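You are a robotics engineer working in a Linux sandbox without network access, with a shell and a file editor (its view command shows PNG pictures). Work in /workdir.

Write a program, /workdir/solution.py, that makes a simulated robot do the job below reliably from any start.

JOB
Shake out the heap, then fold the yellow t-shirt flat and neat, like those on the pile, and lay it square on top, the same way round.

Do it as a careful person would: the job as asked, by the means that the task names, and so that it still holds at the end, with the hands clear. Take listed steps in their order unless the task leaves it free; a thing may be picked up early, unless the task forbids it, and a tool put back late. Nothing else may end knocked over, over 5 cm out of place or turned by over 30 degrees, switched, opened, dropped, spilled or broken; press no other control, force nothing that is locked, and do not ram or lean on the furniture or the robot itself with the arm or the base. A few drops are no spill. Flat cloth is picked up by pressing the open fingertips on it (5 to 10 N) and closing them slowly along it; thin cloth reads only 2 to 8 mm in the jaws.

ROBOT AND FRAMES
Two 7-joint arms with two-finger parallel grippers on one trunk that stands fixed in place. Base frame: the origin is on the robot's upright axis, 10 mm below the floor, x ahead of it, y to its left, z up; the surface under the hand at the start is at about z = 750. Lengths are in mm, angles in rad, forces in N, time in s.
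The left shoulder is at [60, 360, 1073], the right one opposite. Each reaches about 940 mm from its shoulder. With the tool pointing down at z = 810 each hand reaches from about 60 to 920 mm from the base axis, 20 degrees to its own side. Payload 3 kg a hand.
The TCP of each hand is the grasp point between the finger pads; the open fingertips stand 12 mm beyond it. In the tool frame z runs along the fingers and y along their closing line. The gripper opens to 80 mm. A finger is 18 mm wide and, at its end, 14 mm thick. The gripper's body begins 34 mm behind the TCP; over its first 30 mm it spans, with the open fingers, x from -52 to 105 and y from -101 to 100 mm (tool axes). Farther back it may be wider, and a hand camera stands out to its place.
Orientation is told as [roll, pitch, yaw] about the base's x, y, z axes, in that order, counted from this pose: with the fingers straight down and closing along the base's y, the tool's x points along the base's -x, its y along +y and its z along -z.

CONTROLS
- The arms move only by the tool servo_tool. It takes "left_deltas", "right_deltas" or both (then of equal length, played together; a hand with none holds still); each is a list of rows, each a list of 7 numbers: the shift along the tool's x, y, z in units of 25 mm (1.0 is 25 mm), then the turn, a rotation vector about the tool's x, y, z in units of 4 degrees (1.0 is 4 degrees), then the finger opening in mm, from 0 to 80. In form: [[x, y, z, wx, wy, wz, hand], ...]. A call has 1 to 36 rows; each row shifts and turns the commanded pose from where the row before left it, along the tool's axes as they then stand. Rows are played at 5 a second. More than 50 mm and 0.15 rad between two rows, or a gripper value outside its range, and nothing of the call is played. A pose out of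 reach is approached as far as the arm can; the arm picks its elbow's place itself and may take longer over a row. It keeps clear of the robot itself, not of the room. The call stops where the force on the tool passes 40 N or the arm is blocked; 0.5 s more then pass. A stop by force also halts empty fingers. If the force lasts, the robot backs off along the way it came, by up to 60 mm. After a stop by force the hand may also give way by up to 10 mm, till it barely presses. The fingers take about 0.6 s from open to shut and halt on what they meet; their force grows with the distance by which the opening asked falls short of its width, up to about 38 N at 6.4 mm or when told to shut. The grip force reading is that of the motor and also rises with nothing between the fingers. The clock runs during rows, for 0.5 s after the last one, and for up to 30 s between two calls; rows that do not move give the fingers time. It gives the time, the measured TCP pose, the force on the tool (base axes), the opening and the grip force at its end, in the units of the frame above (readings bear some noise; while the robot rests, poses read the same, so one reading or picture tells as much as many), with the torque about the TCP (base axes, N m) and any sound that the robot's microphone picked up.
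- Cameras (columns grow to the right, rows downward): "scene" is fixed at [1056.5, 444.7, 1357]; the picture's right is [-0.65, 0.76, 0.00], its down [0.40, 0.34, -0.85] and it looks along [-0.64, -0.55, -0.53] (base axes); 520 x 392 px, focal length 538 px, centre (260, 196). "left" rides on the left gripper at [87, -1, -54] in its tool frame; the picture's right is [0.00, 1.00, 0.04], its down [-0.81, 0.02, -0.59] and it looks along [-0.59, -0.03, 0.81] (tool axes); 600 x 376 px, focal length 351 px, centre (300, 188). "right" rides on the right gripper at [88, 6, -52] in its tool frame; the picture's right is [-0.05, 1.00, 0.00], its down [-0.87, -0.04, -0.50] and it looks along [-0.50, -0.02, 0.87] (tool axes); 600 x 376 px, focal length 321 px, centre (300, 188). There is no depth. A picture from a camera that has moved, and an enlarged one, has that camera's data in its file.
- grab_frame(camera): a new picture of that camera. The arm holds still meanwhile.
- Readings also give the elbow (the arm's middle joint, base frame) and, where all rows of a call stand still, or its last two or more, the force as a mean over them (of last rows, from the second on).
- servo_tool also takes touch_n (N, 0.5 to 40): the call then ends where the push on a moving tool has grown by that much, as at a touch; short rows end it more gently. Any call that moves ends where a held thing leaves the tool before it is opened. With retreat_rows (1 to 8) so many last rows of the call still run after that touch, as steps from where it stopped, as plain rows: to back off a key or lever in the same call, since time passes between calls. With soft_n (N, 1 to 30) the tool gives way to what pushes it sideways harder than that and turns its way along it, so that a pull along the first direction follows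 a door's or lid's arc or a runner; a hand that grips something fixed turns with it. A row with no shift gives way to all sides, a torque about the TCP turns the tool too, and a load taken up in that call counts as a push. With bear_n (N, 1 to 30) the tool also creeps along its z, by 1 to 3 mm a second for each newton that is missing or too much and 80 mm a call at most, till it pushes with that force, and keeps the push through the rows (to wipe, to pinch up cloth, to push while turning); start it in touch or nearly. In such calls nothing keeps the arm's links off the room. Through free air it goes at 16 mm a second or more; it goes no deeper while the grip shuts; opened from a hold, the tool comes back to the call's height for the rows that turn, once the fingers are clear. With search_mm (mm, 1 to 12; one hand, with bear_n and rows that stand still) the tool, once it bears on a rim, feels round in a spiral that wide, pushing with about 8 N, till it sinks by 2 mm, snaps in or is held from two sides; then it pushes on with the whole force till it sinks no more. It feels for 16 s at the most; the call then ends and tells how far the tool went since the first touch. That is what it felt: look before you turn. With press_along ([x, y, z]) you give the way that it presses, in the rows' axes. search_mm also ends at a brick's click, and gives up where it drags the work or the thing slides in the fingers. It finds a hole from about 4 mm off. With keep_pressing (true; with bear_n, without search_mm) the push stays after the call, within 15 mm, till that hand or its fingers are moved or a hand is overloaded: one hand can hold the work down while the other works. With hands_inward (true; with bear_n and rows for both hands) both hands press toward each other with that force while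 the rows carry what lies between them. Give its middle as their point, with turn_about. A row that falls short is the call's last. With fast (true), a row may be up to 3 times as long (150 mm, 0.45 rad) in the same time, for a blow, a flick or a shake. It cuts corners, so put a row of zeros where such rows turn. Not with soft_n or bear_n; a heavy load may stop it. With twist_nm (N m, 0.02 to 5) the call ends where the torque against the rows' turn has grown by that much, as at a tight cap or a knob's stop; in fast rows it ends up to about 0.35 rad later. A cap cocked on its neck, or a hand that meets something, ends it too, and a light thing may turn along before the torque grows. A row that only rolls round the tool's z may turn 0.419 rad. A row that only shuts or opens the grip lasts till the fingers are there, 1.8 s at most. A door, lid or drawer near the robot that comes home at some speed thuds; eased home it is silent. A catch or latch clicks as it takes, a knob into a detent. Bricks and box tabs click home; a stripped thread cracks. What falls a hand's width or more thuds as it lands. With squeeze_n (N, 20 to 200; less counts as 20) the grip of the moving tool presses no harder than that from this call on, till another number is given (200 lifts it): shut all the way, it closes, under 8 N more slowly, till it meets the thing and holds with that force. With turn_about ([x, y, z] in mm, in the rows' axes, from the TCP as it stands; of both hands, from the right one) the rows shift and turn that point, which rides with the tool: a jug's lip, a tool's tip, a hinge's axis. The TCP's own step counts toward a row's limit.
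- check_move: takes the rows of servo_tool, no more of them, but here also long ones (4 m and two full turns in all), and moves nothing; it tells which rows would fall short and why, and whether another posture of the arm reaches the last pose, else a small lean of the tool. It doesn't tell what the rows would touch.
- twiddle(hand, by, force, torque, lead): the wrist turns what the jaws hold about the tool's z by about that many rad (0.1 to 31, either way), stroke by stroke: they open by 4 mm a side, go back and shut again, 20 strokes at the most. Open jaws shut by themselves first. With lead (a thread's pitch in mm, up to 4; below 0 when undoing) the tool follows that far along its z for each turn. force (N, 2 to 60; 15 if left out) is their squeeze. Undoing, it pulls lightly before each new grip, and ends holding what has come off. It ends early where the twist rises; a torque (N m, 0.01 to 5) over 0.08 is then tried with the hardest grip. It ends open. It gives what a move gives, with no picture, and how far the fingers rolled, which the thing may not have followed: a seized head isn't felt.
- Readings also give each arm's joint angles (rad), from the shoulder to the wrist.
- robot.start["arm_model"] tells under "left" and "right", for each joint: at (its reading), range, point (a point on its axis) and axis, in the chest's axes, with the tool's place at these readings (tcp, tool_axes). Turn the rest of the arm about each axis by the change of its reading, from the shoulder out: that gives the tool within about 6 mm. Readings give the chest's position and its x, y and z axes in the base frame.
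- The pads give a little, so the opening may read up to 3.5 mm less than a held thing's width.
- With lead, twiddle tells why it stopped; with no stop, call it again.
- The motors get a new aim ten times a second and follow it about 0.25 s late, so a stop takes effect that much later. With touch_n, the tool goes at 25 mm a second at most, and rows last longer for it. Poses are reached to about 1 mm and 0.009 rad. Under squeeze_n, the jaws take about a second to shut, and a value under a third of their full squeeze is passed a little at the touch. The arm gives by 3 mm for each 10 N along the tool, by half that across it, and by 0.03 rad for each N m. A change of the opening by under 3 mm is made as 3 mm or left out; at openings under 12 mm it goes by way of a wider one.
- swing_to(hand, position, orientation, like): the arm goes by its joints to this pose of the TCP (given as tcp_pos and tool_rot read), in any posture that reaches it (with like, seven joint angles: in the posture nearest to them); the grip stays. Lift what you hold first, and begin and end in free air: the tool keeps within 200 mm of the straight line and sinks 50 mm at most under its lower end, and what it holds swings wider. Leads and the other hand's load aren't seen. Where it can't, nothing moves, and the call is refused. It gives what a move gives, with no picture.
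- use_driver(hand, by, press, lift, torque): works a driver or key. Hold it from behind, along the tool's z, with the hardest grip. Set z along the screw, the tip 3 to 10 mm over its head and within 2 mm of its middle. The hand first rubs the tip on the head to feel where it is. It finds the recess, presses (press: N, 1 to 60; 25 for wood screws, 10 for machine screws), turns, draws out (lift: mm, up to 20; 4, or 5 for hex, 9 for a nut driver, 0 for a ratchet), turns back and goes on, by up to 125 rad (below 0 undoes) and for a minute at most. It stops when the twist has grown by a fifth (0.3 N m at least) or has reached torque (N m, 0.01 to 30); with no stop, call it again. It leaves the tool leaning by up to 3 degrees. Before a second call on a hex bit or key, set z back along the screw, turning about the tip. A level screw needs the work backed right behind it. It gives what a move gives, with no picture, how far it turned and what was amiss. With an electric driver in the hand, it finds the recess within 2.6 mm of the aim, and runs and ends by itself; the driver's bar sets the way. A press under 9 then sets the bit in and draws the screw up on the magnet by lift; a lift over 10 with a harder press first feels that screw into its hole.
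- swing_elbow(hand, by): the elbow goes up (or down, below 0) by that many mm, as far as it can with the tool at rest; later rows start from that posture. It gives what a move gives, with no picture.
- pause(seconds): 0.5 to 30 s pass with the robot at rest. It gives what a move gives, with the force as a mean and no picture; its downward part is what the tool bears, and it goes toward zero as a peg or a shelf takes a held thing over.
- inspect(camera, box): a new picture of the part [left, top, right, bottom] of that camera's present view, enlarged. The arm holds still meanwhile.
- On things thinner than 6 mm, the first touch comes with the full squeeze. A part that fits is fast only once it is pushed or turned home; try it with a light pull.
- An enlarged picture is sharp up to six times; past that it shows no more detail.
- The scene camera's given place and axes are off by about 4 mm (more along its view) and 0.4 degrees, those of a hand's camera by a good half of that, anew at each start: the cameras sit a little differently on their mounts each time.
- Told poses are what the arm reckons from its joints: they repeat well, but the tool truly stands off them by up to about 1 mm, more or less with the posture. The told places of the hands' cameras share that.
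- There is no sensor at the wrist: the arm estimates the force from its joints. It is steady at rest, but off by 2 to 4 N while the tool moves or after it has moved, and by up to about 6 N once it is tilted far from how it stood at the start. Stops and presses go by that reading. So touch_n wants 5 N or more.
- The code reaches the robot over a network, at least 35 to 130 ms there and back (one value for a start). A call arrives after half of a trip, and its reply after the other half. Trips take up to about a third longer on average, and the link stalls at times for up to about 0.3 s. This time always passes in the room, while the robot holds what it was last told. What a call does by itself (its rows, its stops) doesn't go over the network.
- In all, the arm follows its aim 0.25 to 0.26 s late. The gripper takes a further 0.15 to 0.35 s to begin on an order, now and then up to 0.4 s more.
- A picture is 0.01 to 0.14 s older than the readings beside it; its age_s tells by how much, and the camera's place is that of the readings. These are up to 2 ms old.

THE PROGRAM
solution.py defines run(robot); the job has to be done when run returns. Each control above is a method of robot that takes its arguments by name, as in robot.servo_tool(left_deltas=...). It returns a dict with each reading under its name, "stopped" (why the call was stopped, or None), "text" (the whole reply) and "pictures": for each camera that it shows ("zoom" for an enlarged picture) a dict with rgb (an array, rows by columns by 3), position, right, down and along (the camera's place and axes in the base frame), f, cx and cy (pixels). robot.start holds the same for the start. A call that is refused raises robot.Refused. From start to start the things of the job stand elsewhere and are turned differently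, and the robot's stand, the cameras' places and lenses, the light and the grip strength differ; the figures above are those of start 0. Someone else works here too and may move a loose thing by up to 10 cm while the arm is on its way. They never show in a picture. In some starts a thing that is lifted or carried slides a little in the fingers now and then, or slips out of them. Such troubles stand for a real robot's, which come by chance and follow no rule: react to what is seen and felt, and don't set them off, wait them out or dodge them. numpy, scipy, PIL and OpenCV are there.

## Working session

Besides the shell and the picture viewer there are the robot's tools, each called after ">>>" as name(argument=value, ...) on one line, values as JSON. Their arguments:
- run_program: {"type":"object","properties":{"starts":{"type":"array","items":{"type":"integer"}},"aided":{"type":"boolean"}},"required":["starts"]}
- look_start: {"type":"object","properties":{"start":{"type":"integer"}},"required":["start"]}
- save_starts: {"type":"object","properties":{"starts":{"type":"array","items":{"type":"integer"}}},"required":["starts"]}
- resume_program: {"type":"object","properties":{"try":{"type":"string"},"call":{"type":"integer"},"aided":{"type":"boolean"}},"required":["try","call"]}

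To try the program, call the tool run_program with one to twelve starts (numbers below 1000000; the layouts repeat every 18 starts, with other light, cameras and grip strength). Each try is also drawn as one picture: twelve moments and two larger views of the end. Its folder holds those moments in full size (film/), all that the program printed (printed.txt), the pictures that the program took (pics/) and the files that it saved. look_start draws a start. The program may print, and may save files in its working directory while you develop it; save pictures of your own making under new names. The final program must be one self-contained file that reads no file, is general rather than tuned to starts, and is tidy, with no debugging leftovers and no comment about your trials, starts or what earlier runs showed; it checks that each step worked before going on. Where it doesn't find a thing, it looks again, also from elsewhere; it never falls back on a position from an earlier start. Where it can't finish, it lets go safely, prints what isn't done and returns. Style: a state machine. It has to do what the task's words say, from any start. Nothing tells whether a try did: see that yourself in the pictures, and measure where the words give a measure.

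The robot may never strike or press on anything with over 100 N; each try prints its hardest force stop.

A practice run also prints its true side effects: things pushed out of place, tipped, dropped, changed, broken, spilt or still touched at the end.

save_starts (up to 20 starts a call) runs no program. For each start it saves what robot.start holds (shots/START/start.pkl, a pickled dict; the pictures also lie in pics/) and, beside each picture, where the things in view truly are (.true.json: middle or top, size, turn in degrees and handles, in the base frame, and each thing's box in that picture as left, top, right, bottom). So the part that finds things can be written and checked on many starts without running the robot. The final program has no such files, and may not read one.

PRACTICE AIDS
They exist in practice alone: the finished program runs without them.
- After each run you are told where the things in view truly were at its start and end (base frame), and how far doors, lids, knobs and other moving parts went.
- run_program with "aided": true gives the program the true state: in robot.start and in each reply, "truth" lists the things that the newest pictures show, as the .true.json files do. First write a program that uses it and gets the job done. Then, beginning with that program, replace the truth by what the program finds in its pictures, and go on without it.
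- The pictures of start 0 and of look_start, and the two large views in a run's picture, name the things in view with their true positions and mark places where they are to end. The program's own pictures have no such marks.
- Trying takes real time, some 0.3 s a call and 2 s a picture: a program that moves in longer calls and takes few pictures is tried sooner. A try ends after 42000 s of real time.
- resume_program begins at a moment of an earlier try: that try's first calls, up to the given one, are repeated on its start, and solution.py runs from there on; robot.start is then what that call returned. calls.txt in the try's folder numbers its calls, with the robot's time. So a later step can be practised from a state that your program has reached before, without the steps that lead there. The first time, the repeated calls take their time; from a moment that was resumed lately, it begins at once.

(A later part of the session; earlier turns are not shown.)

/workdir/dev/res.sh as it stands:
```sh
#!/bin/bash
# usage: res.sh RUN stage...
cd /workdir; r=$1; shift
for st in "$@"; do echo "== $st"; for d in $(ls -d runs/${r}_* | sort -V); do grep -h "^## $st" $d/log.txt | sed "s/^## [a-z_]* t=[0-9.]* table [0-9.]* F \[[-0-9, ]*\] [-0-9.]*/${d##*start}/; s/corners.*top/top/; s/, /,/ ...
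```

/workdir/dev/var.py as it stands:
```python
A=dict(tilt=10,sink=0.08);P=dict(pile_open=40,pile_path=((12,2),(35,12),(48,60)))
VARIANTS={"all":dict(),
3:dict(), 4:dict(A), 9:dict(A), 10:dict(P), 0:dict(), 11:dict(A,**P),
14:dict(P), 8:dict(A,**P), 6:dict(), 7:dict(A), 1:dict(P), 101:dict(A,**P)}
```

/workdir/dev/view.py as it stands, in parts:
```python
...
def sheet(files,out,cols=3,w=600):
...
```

View /workdir/pics/sheet.png

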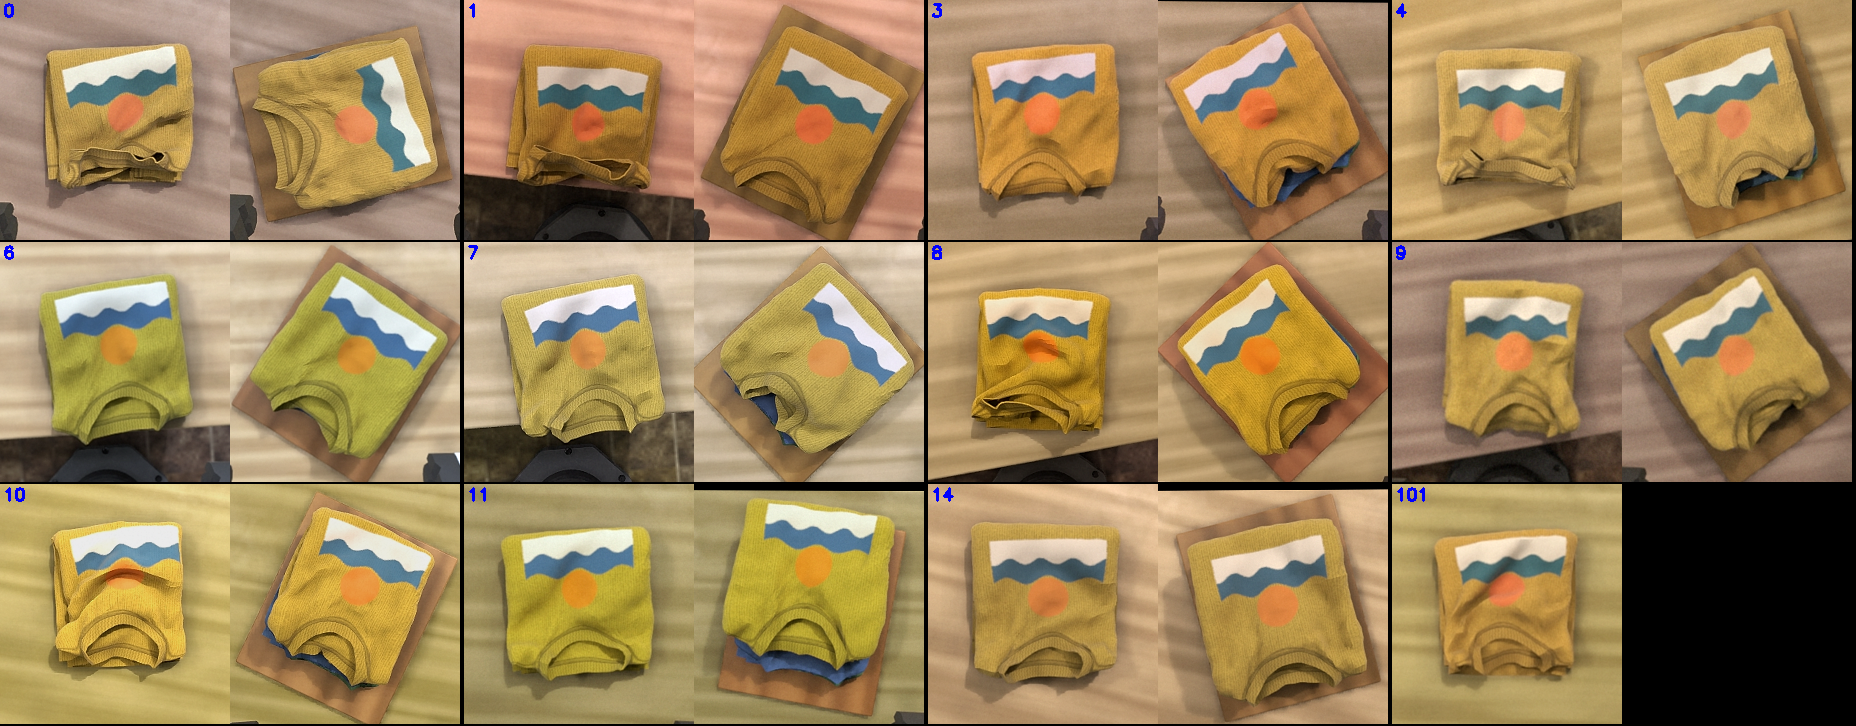

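```bash
cd /workdir && cd dev && sed -n 1,40p t5.py && cat side.py && cd .. && python3 dev/hem.py 019_0 019_1 019_3 019_4 019_9 019_10 019_14 019_8 019_6 019_7 019_11 2>&1 | cut -c1-250
```

```text
from off import *
import re,zlib
def dec(v):
    if type(v) is tuple and len(v) == 3 and isinstance(v[0], str) and v[0] == "@":
        o = object.__new__(globals()[v[1]]); o.__dict__.update(v[2]); return o
    if type(v) is dict: return {k: dec(x) for k, x in v.items()}
    return v
def state(d,name):
    f=sorted(glob.glob(f'{d}/state_{name}_*.bin'),key=lambda f:int(f.split('_')[-1][:-4]))
    return dec(pickle.loads(zlib.decompress(open(f[-1],'rb').read()))[0]) if f else None
if __name__=='__main__':
  ims=[]
  for d in rundirs(sys.argv[1]):
    if os.environ.get("S") and d.split('start')[1] not in os.environ["S"].split(): continue
    S=state(d,'check')
    if not S: continue
    L=open(d+'/log.txt').read()
    n=re.findall(r'\[(\d+)\] check/see_packet/close_up/view',L)[-1]
    h,v=lv(f'{d}/p{int(n):03d}_left.pkl');z=S['table']+59
    m=cloth_mask({h:v},S['colours'],z,5);im=rgbmap(v,z);outline(im,m,(255,0,255))
    R,sz,ov=fit_rectangle(hull(m),S['pile'].angle);draw(im,R.corners(sz),(0,255,0),True);draw(im,S['pile'].corners(S['pile_size']),(255,255,255),True)
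    im=cv2.resize(crop(im,S['pile'].origin,150,150)[::-1,::-1],None,fx=1.6,fy=1.6);cv2.putText(im,d.split('start')[1],(3,16),0,.55,(255,0,0),2);ims.append(im)
  while len(ims)%4: ims.append(ims[0]*0)
  cv2.imwrite('pics/a.png',np.vstack([np.hstack(ims[k:k+4]) for k in range(0,len(ims),4)]))
from t5 import *
ims=[]
for d in rundirs(sys.argv[1]):
    if os.environ.get("S") and d.split('start')[1] not in os.environ["S"].split(): continue
    S=state(d,'check')
    if not S: continue
    L=open(d+'/log.txt').read()
    for n in re.findall(r'\[(\d+)\] (?:%s)/side_view/view'%(sys.argv[2] if len(sys.argv)>2 else 'check'),L):
        h,v=lv(f'{d}/p{int(n):03d}_right.pkl');c=v.pixels(np.r_[S['pile'].origin,S['table']+50])
        im=cv2.getRectSubPix(v.picture['rgb'][:,:,::-1].copy(),(240,150),(float(c[0]),float(c[1])))[::-1,::-1]
        im=np.clip(im*(235/np.percentile(im.max(-1),97)),0,255).astype('uint8')
        im=cv2.resize(im,None,fx=1.6,fy=1.6,interpolation=cv2.INTER_CUBIC);cv2.putText(im,d.split('start')[1],(3,16),0,.55,(255,0,0),2);ims.append(im)
while len(ims)%4: ims.append(ims[0]*0)
cv2.imwrite('pics/a.png',np.vstack([np.hstack(ims[k:k+4]) for k in range(0,len(ims),4)]))
019_0 [[29, -14, 135], [8, 22, 129]] [('769', 'Fz9 o7.1 g22')] 750
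019_1 [[16, -22, 124], [16, 27, 122]] [('752', 'Fz8 o8.8 g23')] 734
019_3 [[78, -4, 134], [43, 19, 99]] [('749', 'Fz9 o6.5 g16'), ('753', 'Fz9 o6.8 g14'), ('752', 'Fz10 o8.5 g19')] 732
019_4 [[33, -9, 107], [29, 14, 85]] [('754', 'Fz9 o4.1 g40'), ('755', 'Fz10 o8.4 g39')] 737
019_9 [[92, -3, 123], [63, 11, 95]] [('755', 'Fz10 o9.3 g36'), ('755', 'Fz9 o9.7 g34'), ('755', 'Fz10 o10.6 g38')] 735
019_10 [[15, -15, 128], [22, 25, 134]] [('755', 'Fz9 o8.6 g25')] 736
019_14 [[20, -19, 123], [23, 28, 122]] [('761', 'Fz10 o8.8 g32')] 742
019_8 [[12, -17, 137], [20, 22, 139]] [('766', 'Fz10 o8.5 g28')] 747
019_6 [[20, -14, 111], [23, 21, 121]] [('763', 'Fz6 o57.4 g22'), ('765', 'Fz4 o44.3 g22'), ('768', 'Fz11 o8.8 g25')] 749
019_7 [[1, 9, 79], [27, 23, 80]] [('760', 'Fz4 o7.2 g20'), ('760', 'Fz10 o7.4 g19')] 743
019_11 [[17, -19, 124], [16, 26, 121]] [('762', 'Fz2 o48.1 g0'), ('760', 'Fz9 o6.8 g22')] 743
```

View /workdir/pics/a.png

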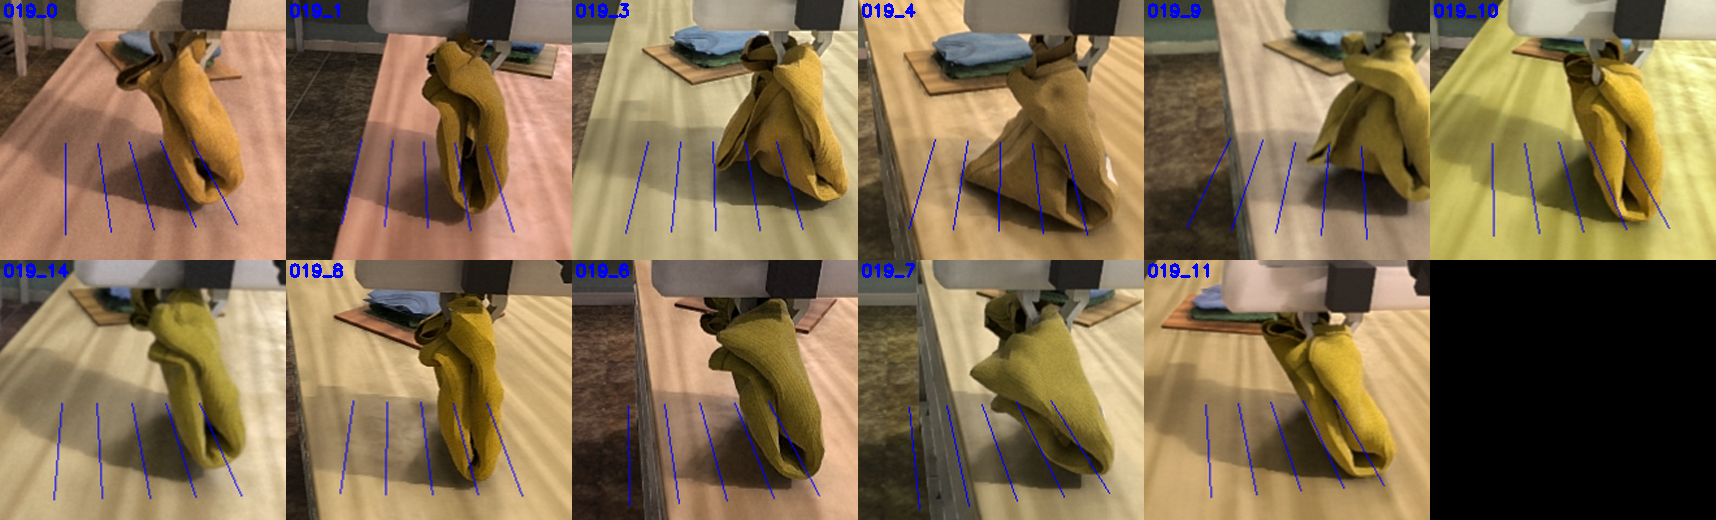

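```bash
cd /workdir && dev/res.sh 017 check; dev/res.sh 018 check; ls runs | grep -E "^01[78]" | tr '\n' ' '; cat dev/src018/d_job.py | sed -n '/def stack/,/def flatten/p'; W=2000 python3 dev/tops.py 017 240 check:left:-1; cp pics/sheet.png pics/s17.png;  W=2000 python3 dev/tops.py 018 240 check:left:-1; python3 -c "
import cv2,numpy as np
a=cv2.imread('pics/s17.png');b=cv2.imread('pics/sheet.png');w=max(a.shape[1],b.shape[1])
p=lambda x:np.pad(x,((0,0),(0,w-x.shape[1]),(0,0)))
cv2.imwrite('pics/sheet.png',np.vstack([p(a),p(b)]))"
```

```text
== check
0 rect -3,-1 -0.9 size 176,160 over 3 | neck -70,7,66 own -59,-18,64 -64,37,63 -30,-40,72 8,-27,54 top 88
0 rect -1,-1 -1.8 size 173,158 over 5 | neck -69,7,65 own -59,-18,64 -64,38,63 -29,-40,72 8,-27,54 top 88
0 rect -1,0 -2.1 size 173,157 over 6 | neck -69,7,65 own -59,-18,64 -64,38,63 -29,-40,72 8,-27,54 top 88
0 rect -1,-1 -2.0 size 172,158 over 5 | neck -69,7,65 own -59,-18,64 -63,38,63 -29,-40,72 9,-27,53 top 88
3 rect 8,0 -0.3 size 166,149 over 5 | neck -50,11,42 own -36,-17,54 -28,27,50 -18,-31,53 0,25,55 top 66
9 rect 10,-3 -7.1 size 174,151 over 11 | neck -72,-8,44 own -57,-11,54 37,20,40 -20,-26,62 6,-61,49 top 72
10 rect 7,-2 1.6 size 153,145 over 5 | neck -60,-8,44 own -68,-23,43 -57,49,44 -17,-34,43 58,-10,39 top 66
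11 rect 3,2 -2.9 size 173,145 over 8 | neck -78,-6,48 own -58,-30,49 -44,48,50 -23,-50,57 -19,51,54 top 70
12 rect 2,3 0.6 size 164,141 over 6 | neck -70,-3,42 own -68,-29,45 -64,35,43 -17,-52,56 28,-58,45 top 72
13 rect 4,-4 -8.5 size 175,166 over 7 | neck -77,0,42 own -55,-10,50 -28,75,54 -37,-45,50 21,10,46 top 72
14 rect 3,-2 -5.5 size 181,169 over 6 | neck -76,7,44 own -55,-39,44 -45,58,39 -36,-26,54 -18,17,43 top 66
16 rect 1,0 0.0 size 165,167 over 9 | neck -73,-4,54 own -76,-25,55 -64,36,54 -29,-21,49 46,-17,42 top 83
17 rect 9,2 0.3 size 168,152 over 4 | neck -54,13,41 own -53,-44,44 -49,38,45 -25,-27,63 -24,-6,40 top 68
119 rect 2,-5 -0.1 size 162,149 over 6 | neck -62,-6,43 own -63,-24,45 -58,36,43 -25,-46,52 -20,31,47 top 67
== check
0 rect 5,-1 -3.5 size 182,164 over 4 | neck -77,8,46 own -60,-33,47 -17,44,42 -41,-27,60 -15,2,51 top 74
1 rect 20,0 -2.4 size 174,158 over 5 | neck -59,0,48 own -8,-29,44 -11,8,48 -9,-22,54 10,-42,46 top 68
2 rect 1,3 5.0 size 173,160 over 7 | neck -71,-6,47 own -64,-25,51 -66,42,53 -23,-33,50 50,-3,43 top 72
3 rect 6,-2 -4.0 size 171,146 over 9 | neck -64,20,47 own 32,-8,49 26,34,45 -1,-39,54 -14,31,55 top 72
4 rect 4,10 -0.8 size 173,149 over 6 | neck -74,5,48 own -23,-28,40 -13,16,43 -18,-15,51 -9,34,51 top 70
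9 rect -9,0 -3.3 size 179,158 over 3 | neck -100,4,38 own -66,-24,44 -55,42,45 -37,-26,58 -36,-39,49 top 66
10 rect 0,-3 3.4 size 147,145 over 5 | neck -69,-16,45 own -44,2,52 -48,20,48 -4,-31,48 15,13,40 top 70
12 rect 3,-4 2.5 size 172,162 over 5 | neck -76,-3,52 own -52,-25,53 -60,24,52 -19,-34,53 3,-9,43 top 75
13 rect 2,0 -0.3 size 165,157 over 5 | neck -72,7,43 own -69,-25,49 -58,21,53 -37,-34,54 -25,30,49 top 70
16 rect 4,2 -5.3 size 179,159 over 4 | neck -78,16,49 own -46,-28,46 -37,29,41 -34,-28,55 -5,13,47 top 72
17 rect -2,-2 -1.4 size 173,160 over 3 | neck -71,8,45 own -63,-18,55 -49,26,51 -30,-35,53 -11,35,55 top 69
119 rect 3,-5 5.4 size 166,149 over 4 | neck -72,-16,47 own -53,-18,50 -57,20,50 -10,-42,53 13,-10,41 top 67
017_start0 017_start10 017_start11 017_start119 017_start12 017_start13 017_start14 017_start16 017_start17 017_start2 017_start3 017_start9 018_start0 018_start1 018_start10 018_start119 018_start12 018_start13 018_start16 018_start17 018_start2 018_start3 018_start4 018_start9     def stack(self):
        """Carry the packet by its collar and hem, and lay it on the pile, fold first."""
        arms, bite = self.arms, K["carry_bite"] + 5 * self.attempt("carry the shirt to the pile")
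        self.see_cloth()
        expected = Frame(MAP_XY[hull(self.mask)].mean(axis=0), self.shirt.angle + np.pi)
        self.see_pile(self.pile.origin)
        packet, size, overhang = self.see_packet(expected, self.table)
        self.packet = packet
        if np.abs(size - self.pile_size).max() > 45 or overhang > 45:
            raise Trouble("the shirt is not folded like those on the pile")
        _report(self, "packet")
        by = K["by"]
        held, width = (reach_of(self.mask, packet, 0, 0)[0] if by > 0 else -size[0] / 2) + bite, min(bite + 17, 80)
        s, hang, yaw = held - width / 2, size[0] / 2 - held + 18, packet.yaw - np.pi / 2
        arms.go({"left": pose(packet.at(by * s, 120), self.table + 250, yaw)})
        arms.unwind()
        self.take({"left": pose(packet.at(by * s, 0), 6, yaw, -by * packet.down * rad(6))}, width, 9, K["thick"])
        arms.carry({"left": [pose(packet.at(by * (s + hang * (1 - np.cos(a))), 0), self.table + 20 + hang * np.sin(a), yaw)
                             for a in np.linspace(0.3, 1.35, 5)]}, 30.0)
        if by > 0:
            self.confirm_hem_lifted(packet.at(40 - size[0] / 2, 0))
        arms.carry({"left": [shifted(arms.pose("left"), z=90)]}, 30.0)
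        top = self.table + PILE_TOP
        arms.carry({"left": [pose(self.pile.origin, top + hang + 130, wrap(self.pile.angle) - np.pi / 2)]}, 35.0)
        self.track_pile()
        pile = self.pile
        route = [pose(pile.at(by * (held - K["land"] + (hang + 20) * (1 - np.sin(a))), 0), top + 26 + (hang - 16) * np.cos(a),
                      wrap(pile.angle) - rad(88), -by * pile.down * rad(K["lean"])) for a in np.linspace(0.1, np.pi / 2, 8)]
        arms.carry({"left": [shifted(route[0], z=45)] + route}, 35.0)
        arms.stroke_off({"left": -by * pile.down}, K["pile_open"], K["pile_path"])
        return self.flatten

    def flatten(self):
```

View /workdir/pics/sheet.png

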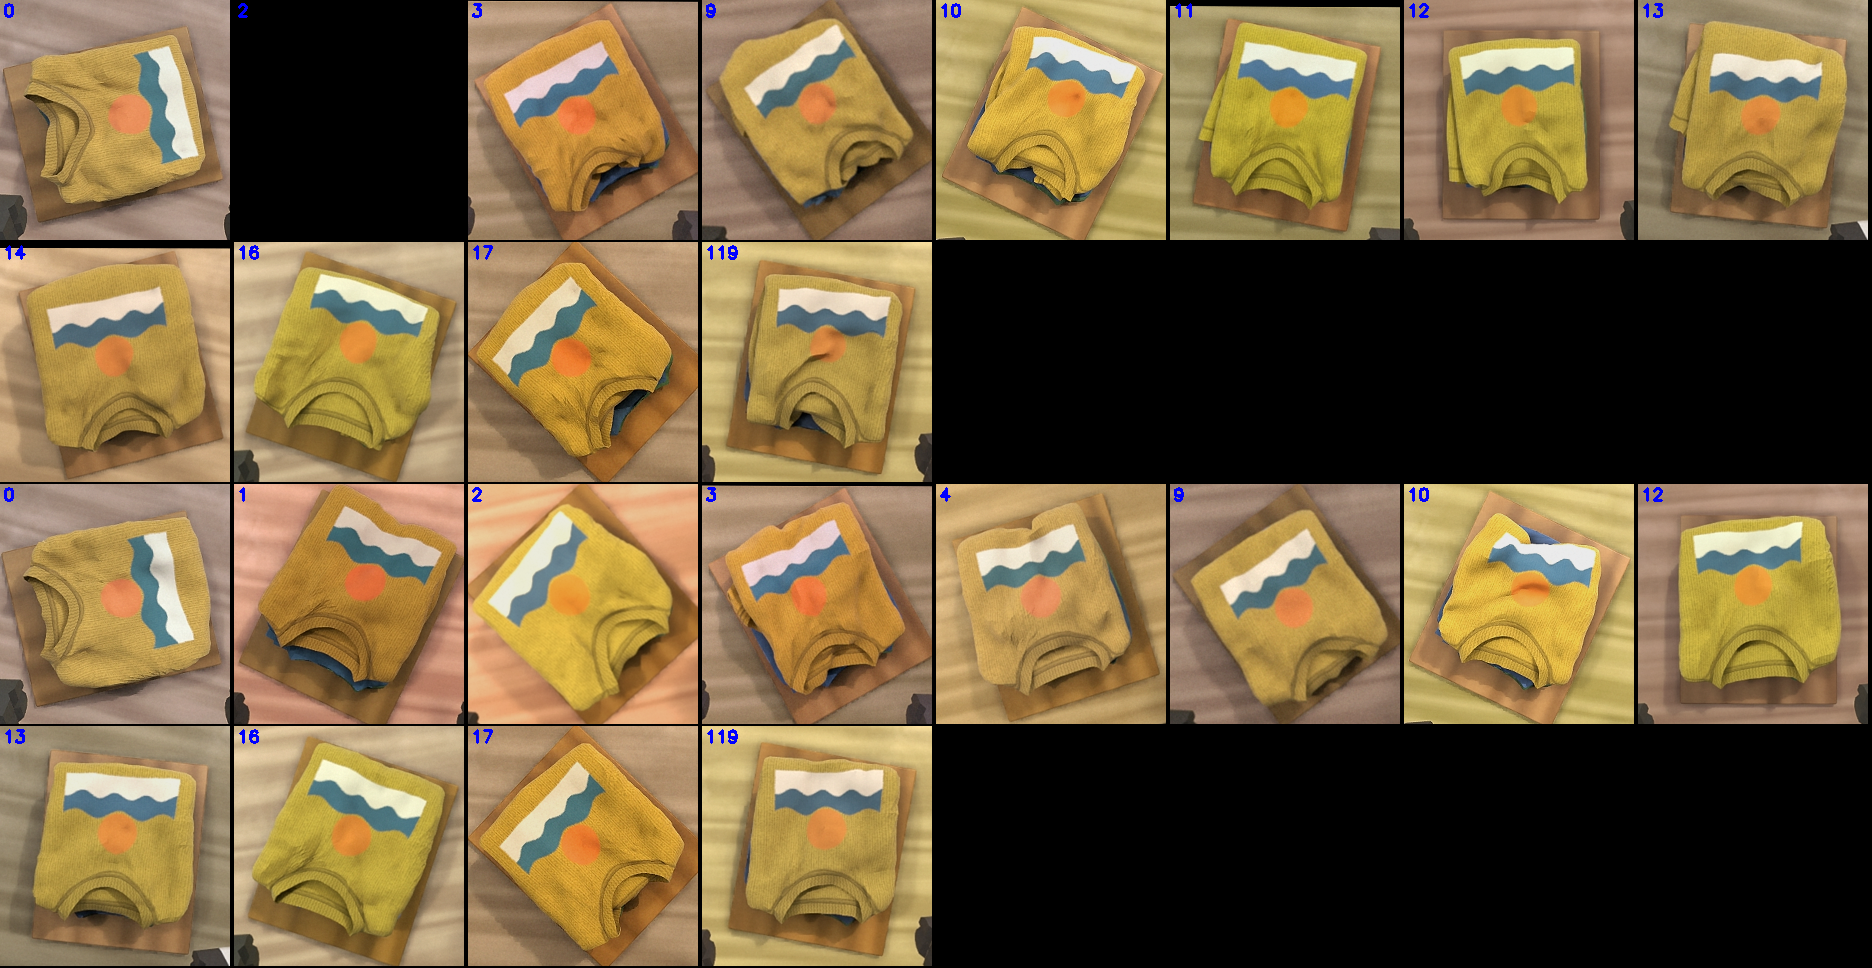

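```bash
cd /workdir && cat dev/mkres.py; echo ------; cat dev/tail.py; echo ------; cat dev/dbg.py; echo -----; head -c 600 dev/ids.py; echo; echo ----; cat dev/multi.py | head -40
```

```text
# usage: mkres.py RUN state   -> appends RESUME to dev/var.py, prints call numbers
import sys,glob,base64
fs=sorted(glob.glob(f'runs/{sys.argv[1]}_*/state_{sys.argv[2]}_*.bin'))
open('dev/var.py','a').write('\nRESUME='+repr([base64.b64encode(open(f,'rb').read()).decode() for f in fs])+'\n')
print([(f.split('/')[1],int(f.split('_')[-1][:-4])) for f in fs])
------

def _r(v): return np.round(np.asarray(v, float)).astype(int).tolist()
def _report(job, name):
    y = SPY.truth.get("yellow t-shirt"); F = job.shirt
    if name == "packet": F = job.packet
    if job.mask is None and name in ("shake", "smooth", "fold_left", "fold_right", "fold_half"): return
    if name in ("check", "stack"): F = job.pile
    if F is None: return
    s = f"## {name} t={SPY.state['time_s']} table {job.table:.1f} F {_r(F.origin)} {np.degrees(F.angle):.1f}"
    if name == "find" and job.place is not None: s += f" size {job.size.round(3)} pile {_r(job.pile.origin)} {np.degrees(job.pile.angle):.1f} {_r(job.pile_size)} place {_r(job.place.origin)} {np.degrees(job.place.angle):.1f}"
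    if name in ("shake", "smooth"): s += f" offplace {_r(job.place.local(F.origin))} {np.degrees(F.angle-job.place.angle):.1f}"
    try:
        if name in ("fold_left", "fold_right"): s += " edges " + str([_r(reach_of(job.mask, F, 1, k)) for k in (25, 100, 170, 240, 315)])
        if name in ("packet", "check"):
            R, sz, ov = fit_rectangle(hull(job.mask), F.angle); s += f" rect {_r(F.local(R.origin))} {np.degrees(R.angle-F.angle):.1f} size {_r(sz)} over {ov:.0f}"
    except Exception as e: s += " ?" + repr(e)
    if y:
        L = lambda p: _r([*F.local(np.array(p[:2])), p[2] - job.table])
        s += f" | neck {L(y['neck'])} own {[L(p) for p in y['own_corners']]} corners {[L(p) for p in y['corners']]} top {y['top_z']-job.table:.0f} open {y.get('lies_open')}"
    print(s)
def _wrap(name):
    f = getattr(Job, name)
    def g(self, *a):
        d = {k: v for k, v in self.__dict__.items() if k != "arms"}
        open(f"state_{name}_{SPY.n}.bin", "wb").write(_zlib.compress(_pickle.dumps((_enc(d), name, SID, self.arms.jaws, self.arms.mounts, SPY.truth, {k: v for k, v in self.arms.readings.items() if k.startswith(("left_", "right_", "time"))}))))
        if K.get("stop") == name: return None
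        try: return f(self, *a)
        except (Trouble, SPY.Refused) as e: print("!! TROUBLE", name, e); _print("TROUBLE", name, str(e)[:100]); raise
        finally: _report(self, name)
    g.__name__ = name; g.__doc__ = f.__doc__; setattr(Job, name, g)
for _n in ("find", "shake", "smooth", "fold_left", "fold_right", "fold_half", "stack", "check"): _wrap(_n)
import zlib as _zlib, base64 as _b64
def _enc(v):
    if isinstance(v, (Frame, ClothColour)): return ("@", type(v).__name__, v.__dict__)
    if type(v) is dict: return {k: _enc(x) for k, x in v.items()}
    return v
def _dec(v):
    if type(v) is tuple and len(v) == 3 and isinstance(v[0], str) and v[0] == "@":
        o = object.__new__(globals()[v[1]]); o.__dict__.update(v[2]); return o
    if type(v) is dict: return {k: _dec(x) for k, x in v.items()}
    return v
_run = run
def run(robot):
    global SID
    t = _time.time()
    if "RESUME" in globals():
        rd = robot.pause(seconds=0.5)
        S = [_pickle.loads(_zlib.decompress(_b64.b64decode(b))) for b in RESUME]
        d, name, SID, jaws, mounts, truth, _ = min(S, key=lambda s: sum(np.linalg.norm(np.subtract(s[6][h + "_tcp_pos"], rd[h + "_tcp_pos"])) for h in HANDS))
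        spy = Spy(robot); spy.truth.update(truth); spy.state = rd
        def init(self, robot): self.robot, self.readings, self.jaws, self.mounts = robot, rd, jaws, mounts
        Arms.__init__ = init
        def find(self):
            self.__dict__.update(_dec(d)); return getattr(self, name)
        Job.find = find
    else:
        SID = start_id(robot); spy = Spy(robot)
    K.update(VARIANTS.get("all", {})); K.update(VARIANTS.get(SID, {})); print("## variant", VARIANTS.get("all"), VARIANTS.get(SID))
    _run(spy); _print("wall", round(_time.time() - t))
------

import time as _time, pickle as _pickle
_print = print
def print(*a, **k):
    with open("log.txt", "a") as f: _print(*a, file=f, **k)
class Spy:
    def __init__(s, robot):
        s.r = robot; s.start = robot.start; s.Refused = robot.Refused; s.n = 0; s.truth = {}; s.t0 = _time.time(); s.see(robot.start); s.state = robot.start
        global SPY; SPY = s
    def see(s, rep):
        for t in rep.get("truth", []): s.truth[t["name"]] = t
    def __getattr__(s, name):
        def call(**kw):
            import sys
            f = sys._getframe(1); names = []
            while f and f.f_code.co_name != "run": names.append(f.f_code.co_name); f = f.f_back
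            tag = "/".join(n for n in names[::-1] if n not in ("play", "follow", "go", "picture", "<dictcomp>", "<listcomp>", "work", "g"))
            t = _time.time(); rep = getattr(s.r, name)(**kw); s.n += 1; s.see(rep)
            notes = [l for l in rep.get("text", "").split("\n") if not l.startswith(("time_s", "left_", "right_", "chest", "left joints", "right joints", "pictures"))]
            line = f"[{s.n}] {tag} {name if name != 'servo_tool' else ''} t={rep.get('time_s')} r{_time.time()-t:.0f}"
            if "left_tcp_pos" in rep:
                s.state = rep
                for h in HANDS:
                    if h + "_deltas" in kw or kw.get("hand") == h:
                        line += f" | {h[0]} {np.round(rep[h+'_tcp_pos']).astype(int).tolist()} Fz{rep[h+'_force'][2]:.0f} o{rep[h+'_opening']} g{rep[h+'_grip_force']:.0f} q" + ",".join("%.1f" % q for q in rep[h + '_joint angles'])
            if name == "grab_frame":
                p = dict(rep["pictures"][kw["camera"]]); p["truth"] = dict(s.truth); p["tag"] = tag
                p["readings"] = {k: v for k, v in s.state.items() if k.startswith(("left_", "right_"))}
                p["rgb"] = cv2.imencode(".png", p["rgb"])[1]
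                _pickle.dump(p, open(f"p{s.n:03d}_{kw['camera']}.pkl", "wb")); notes = []
            print(line, ("NOTE " + " ".join(notes)[:420]) if notes else "")
            return rep
        return call
-----
IDS={3: [650.0, 256.0, 1006.0, 516.8, -245.5, 1027.9], 83: [544.5, 187.7, 1001.9, 492.1, -189.9, 986.2], 56: [543.5, 210.6, 993.5, 495.0, -256.8, 1022.3], 5002: [522.6, 184.5, 1009.0, 640.6, -206.7, 1013.1], 8: [621.2, 214.2, 987.5, 623.7, -313.8, 1008.1], 5: [595.4, 280.1, 1050.8, 589.2, -285.5, 997.5], 17: [551.4, 170.6, 989.3, 495.7, -190.7, 1004.0], 137: [486.6, 180.0, 1061.0, 592.1, -282.7, 991.3], 9: [504.8, 204.4, 971.2, 511.8, -240.1, 1016.1], 2: [501.4, 262.7, 1029.5, 471.4, -225.0, 983.7], 11: [631.7, 282.5, 992.5, 589.3, -309.0, 1001.6], 13: [620.4, 284.5, 1027.1, 603.9, -281.6, 107
----
import sys;sys.path.insert(0,'dev')
from view import *
# usage: multi.py RUN width idx... (indices among program pictures, in order)
ds=sorted(glob.glob(f'runs/{sys.argv[1]}_*'),key=lambda d:int(''.join(c for c in d.split('start')[1].split('_')[0] if c.isdigit())))
import os
if os.environ.get("S"): ds=[d for d in ds if d.split("start")[1] in os.environ["S"].split()]
idx=[int(a) for a in sys.argv[3:]];w=int(sys.argv[2]);ims=[]
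for d in ds:
    fs=[f for f in sorted(glob.glob(d+'/pics/*.png')) if not os.path.basename(f).startswith('000')]
    for i in idx:
        try: im=cv2.imread(fs[i]);n=os.path.basename(fs[i])[:-4]
        except IndexError: im=np.zeros((376,600,3),'uint8');n=''
        if im.shape[1]!=600: im=cv2.resize(im,(600,376))
        cv2.putText(im,d.split('start')[1]+' '+n,(4,24),0,.8,(0,0,255),2);ims.append(im)
cols=len(idx)*max(1,1600//(w*len(idx)))
sheet(ims,'pics/sheet.png',cols,w)
```

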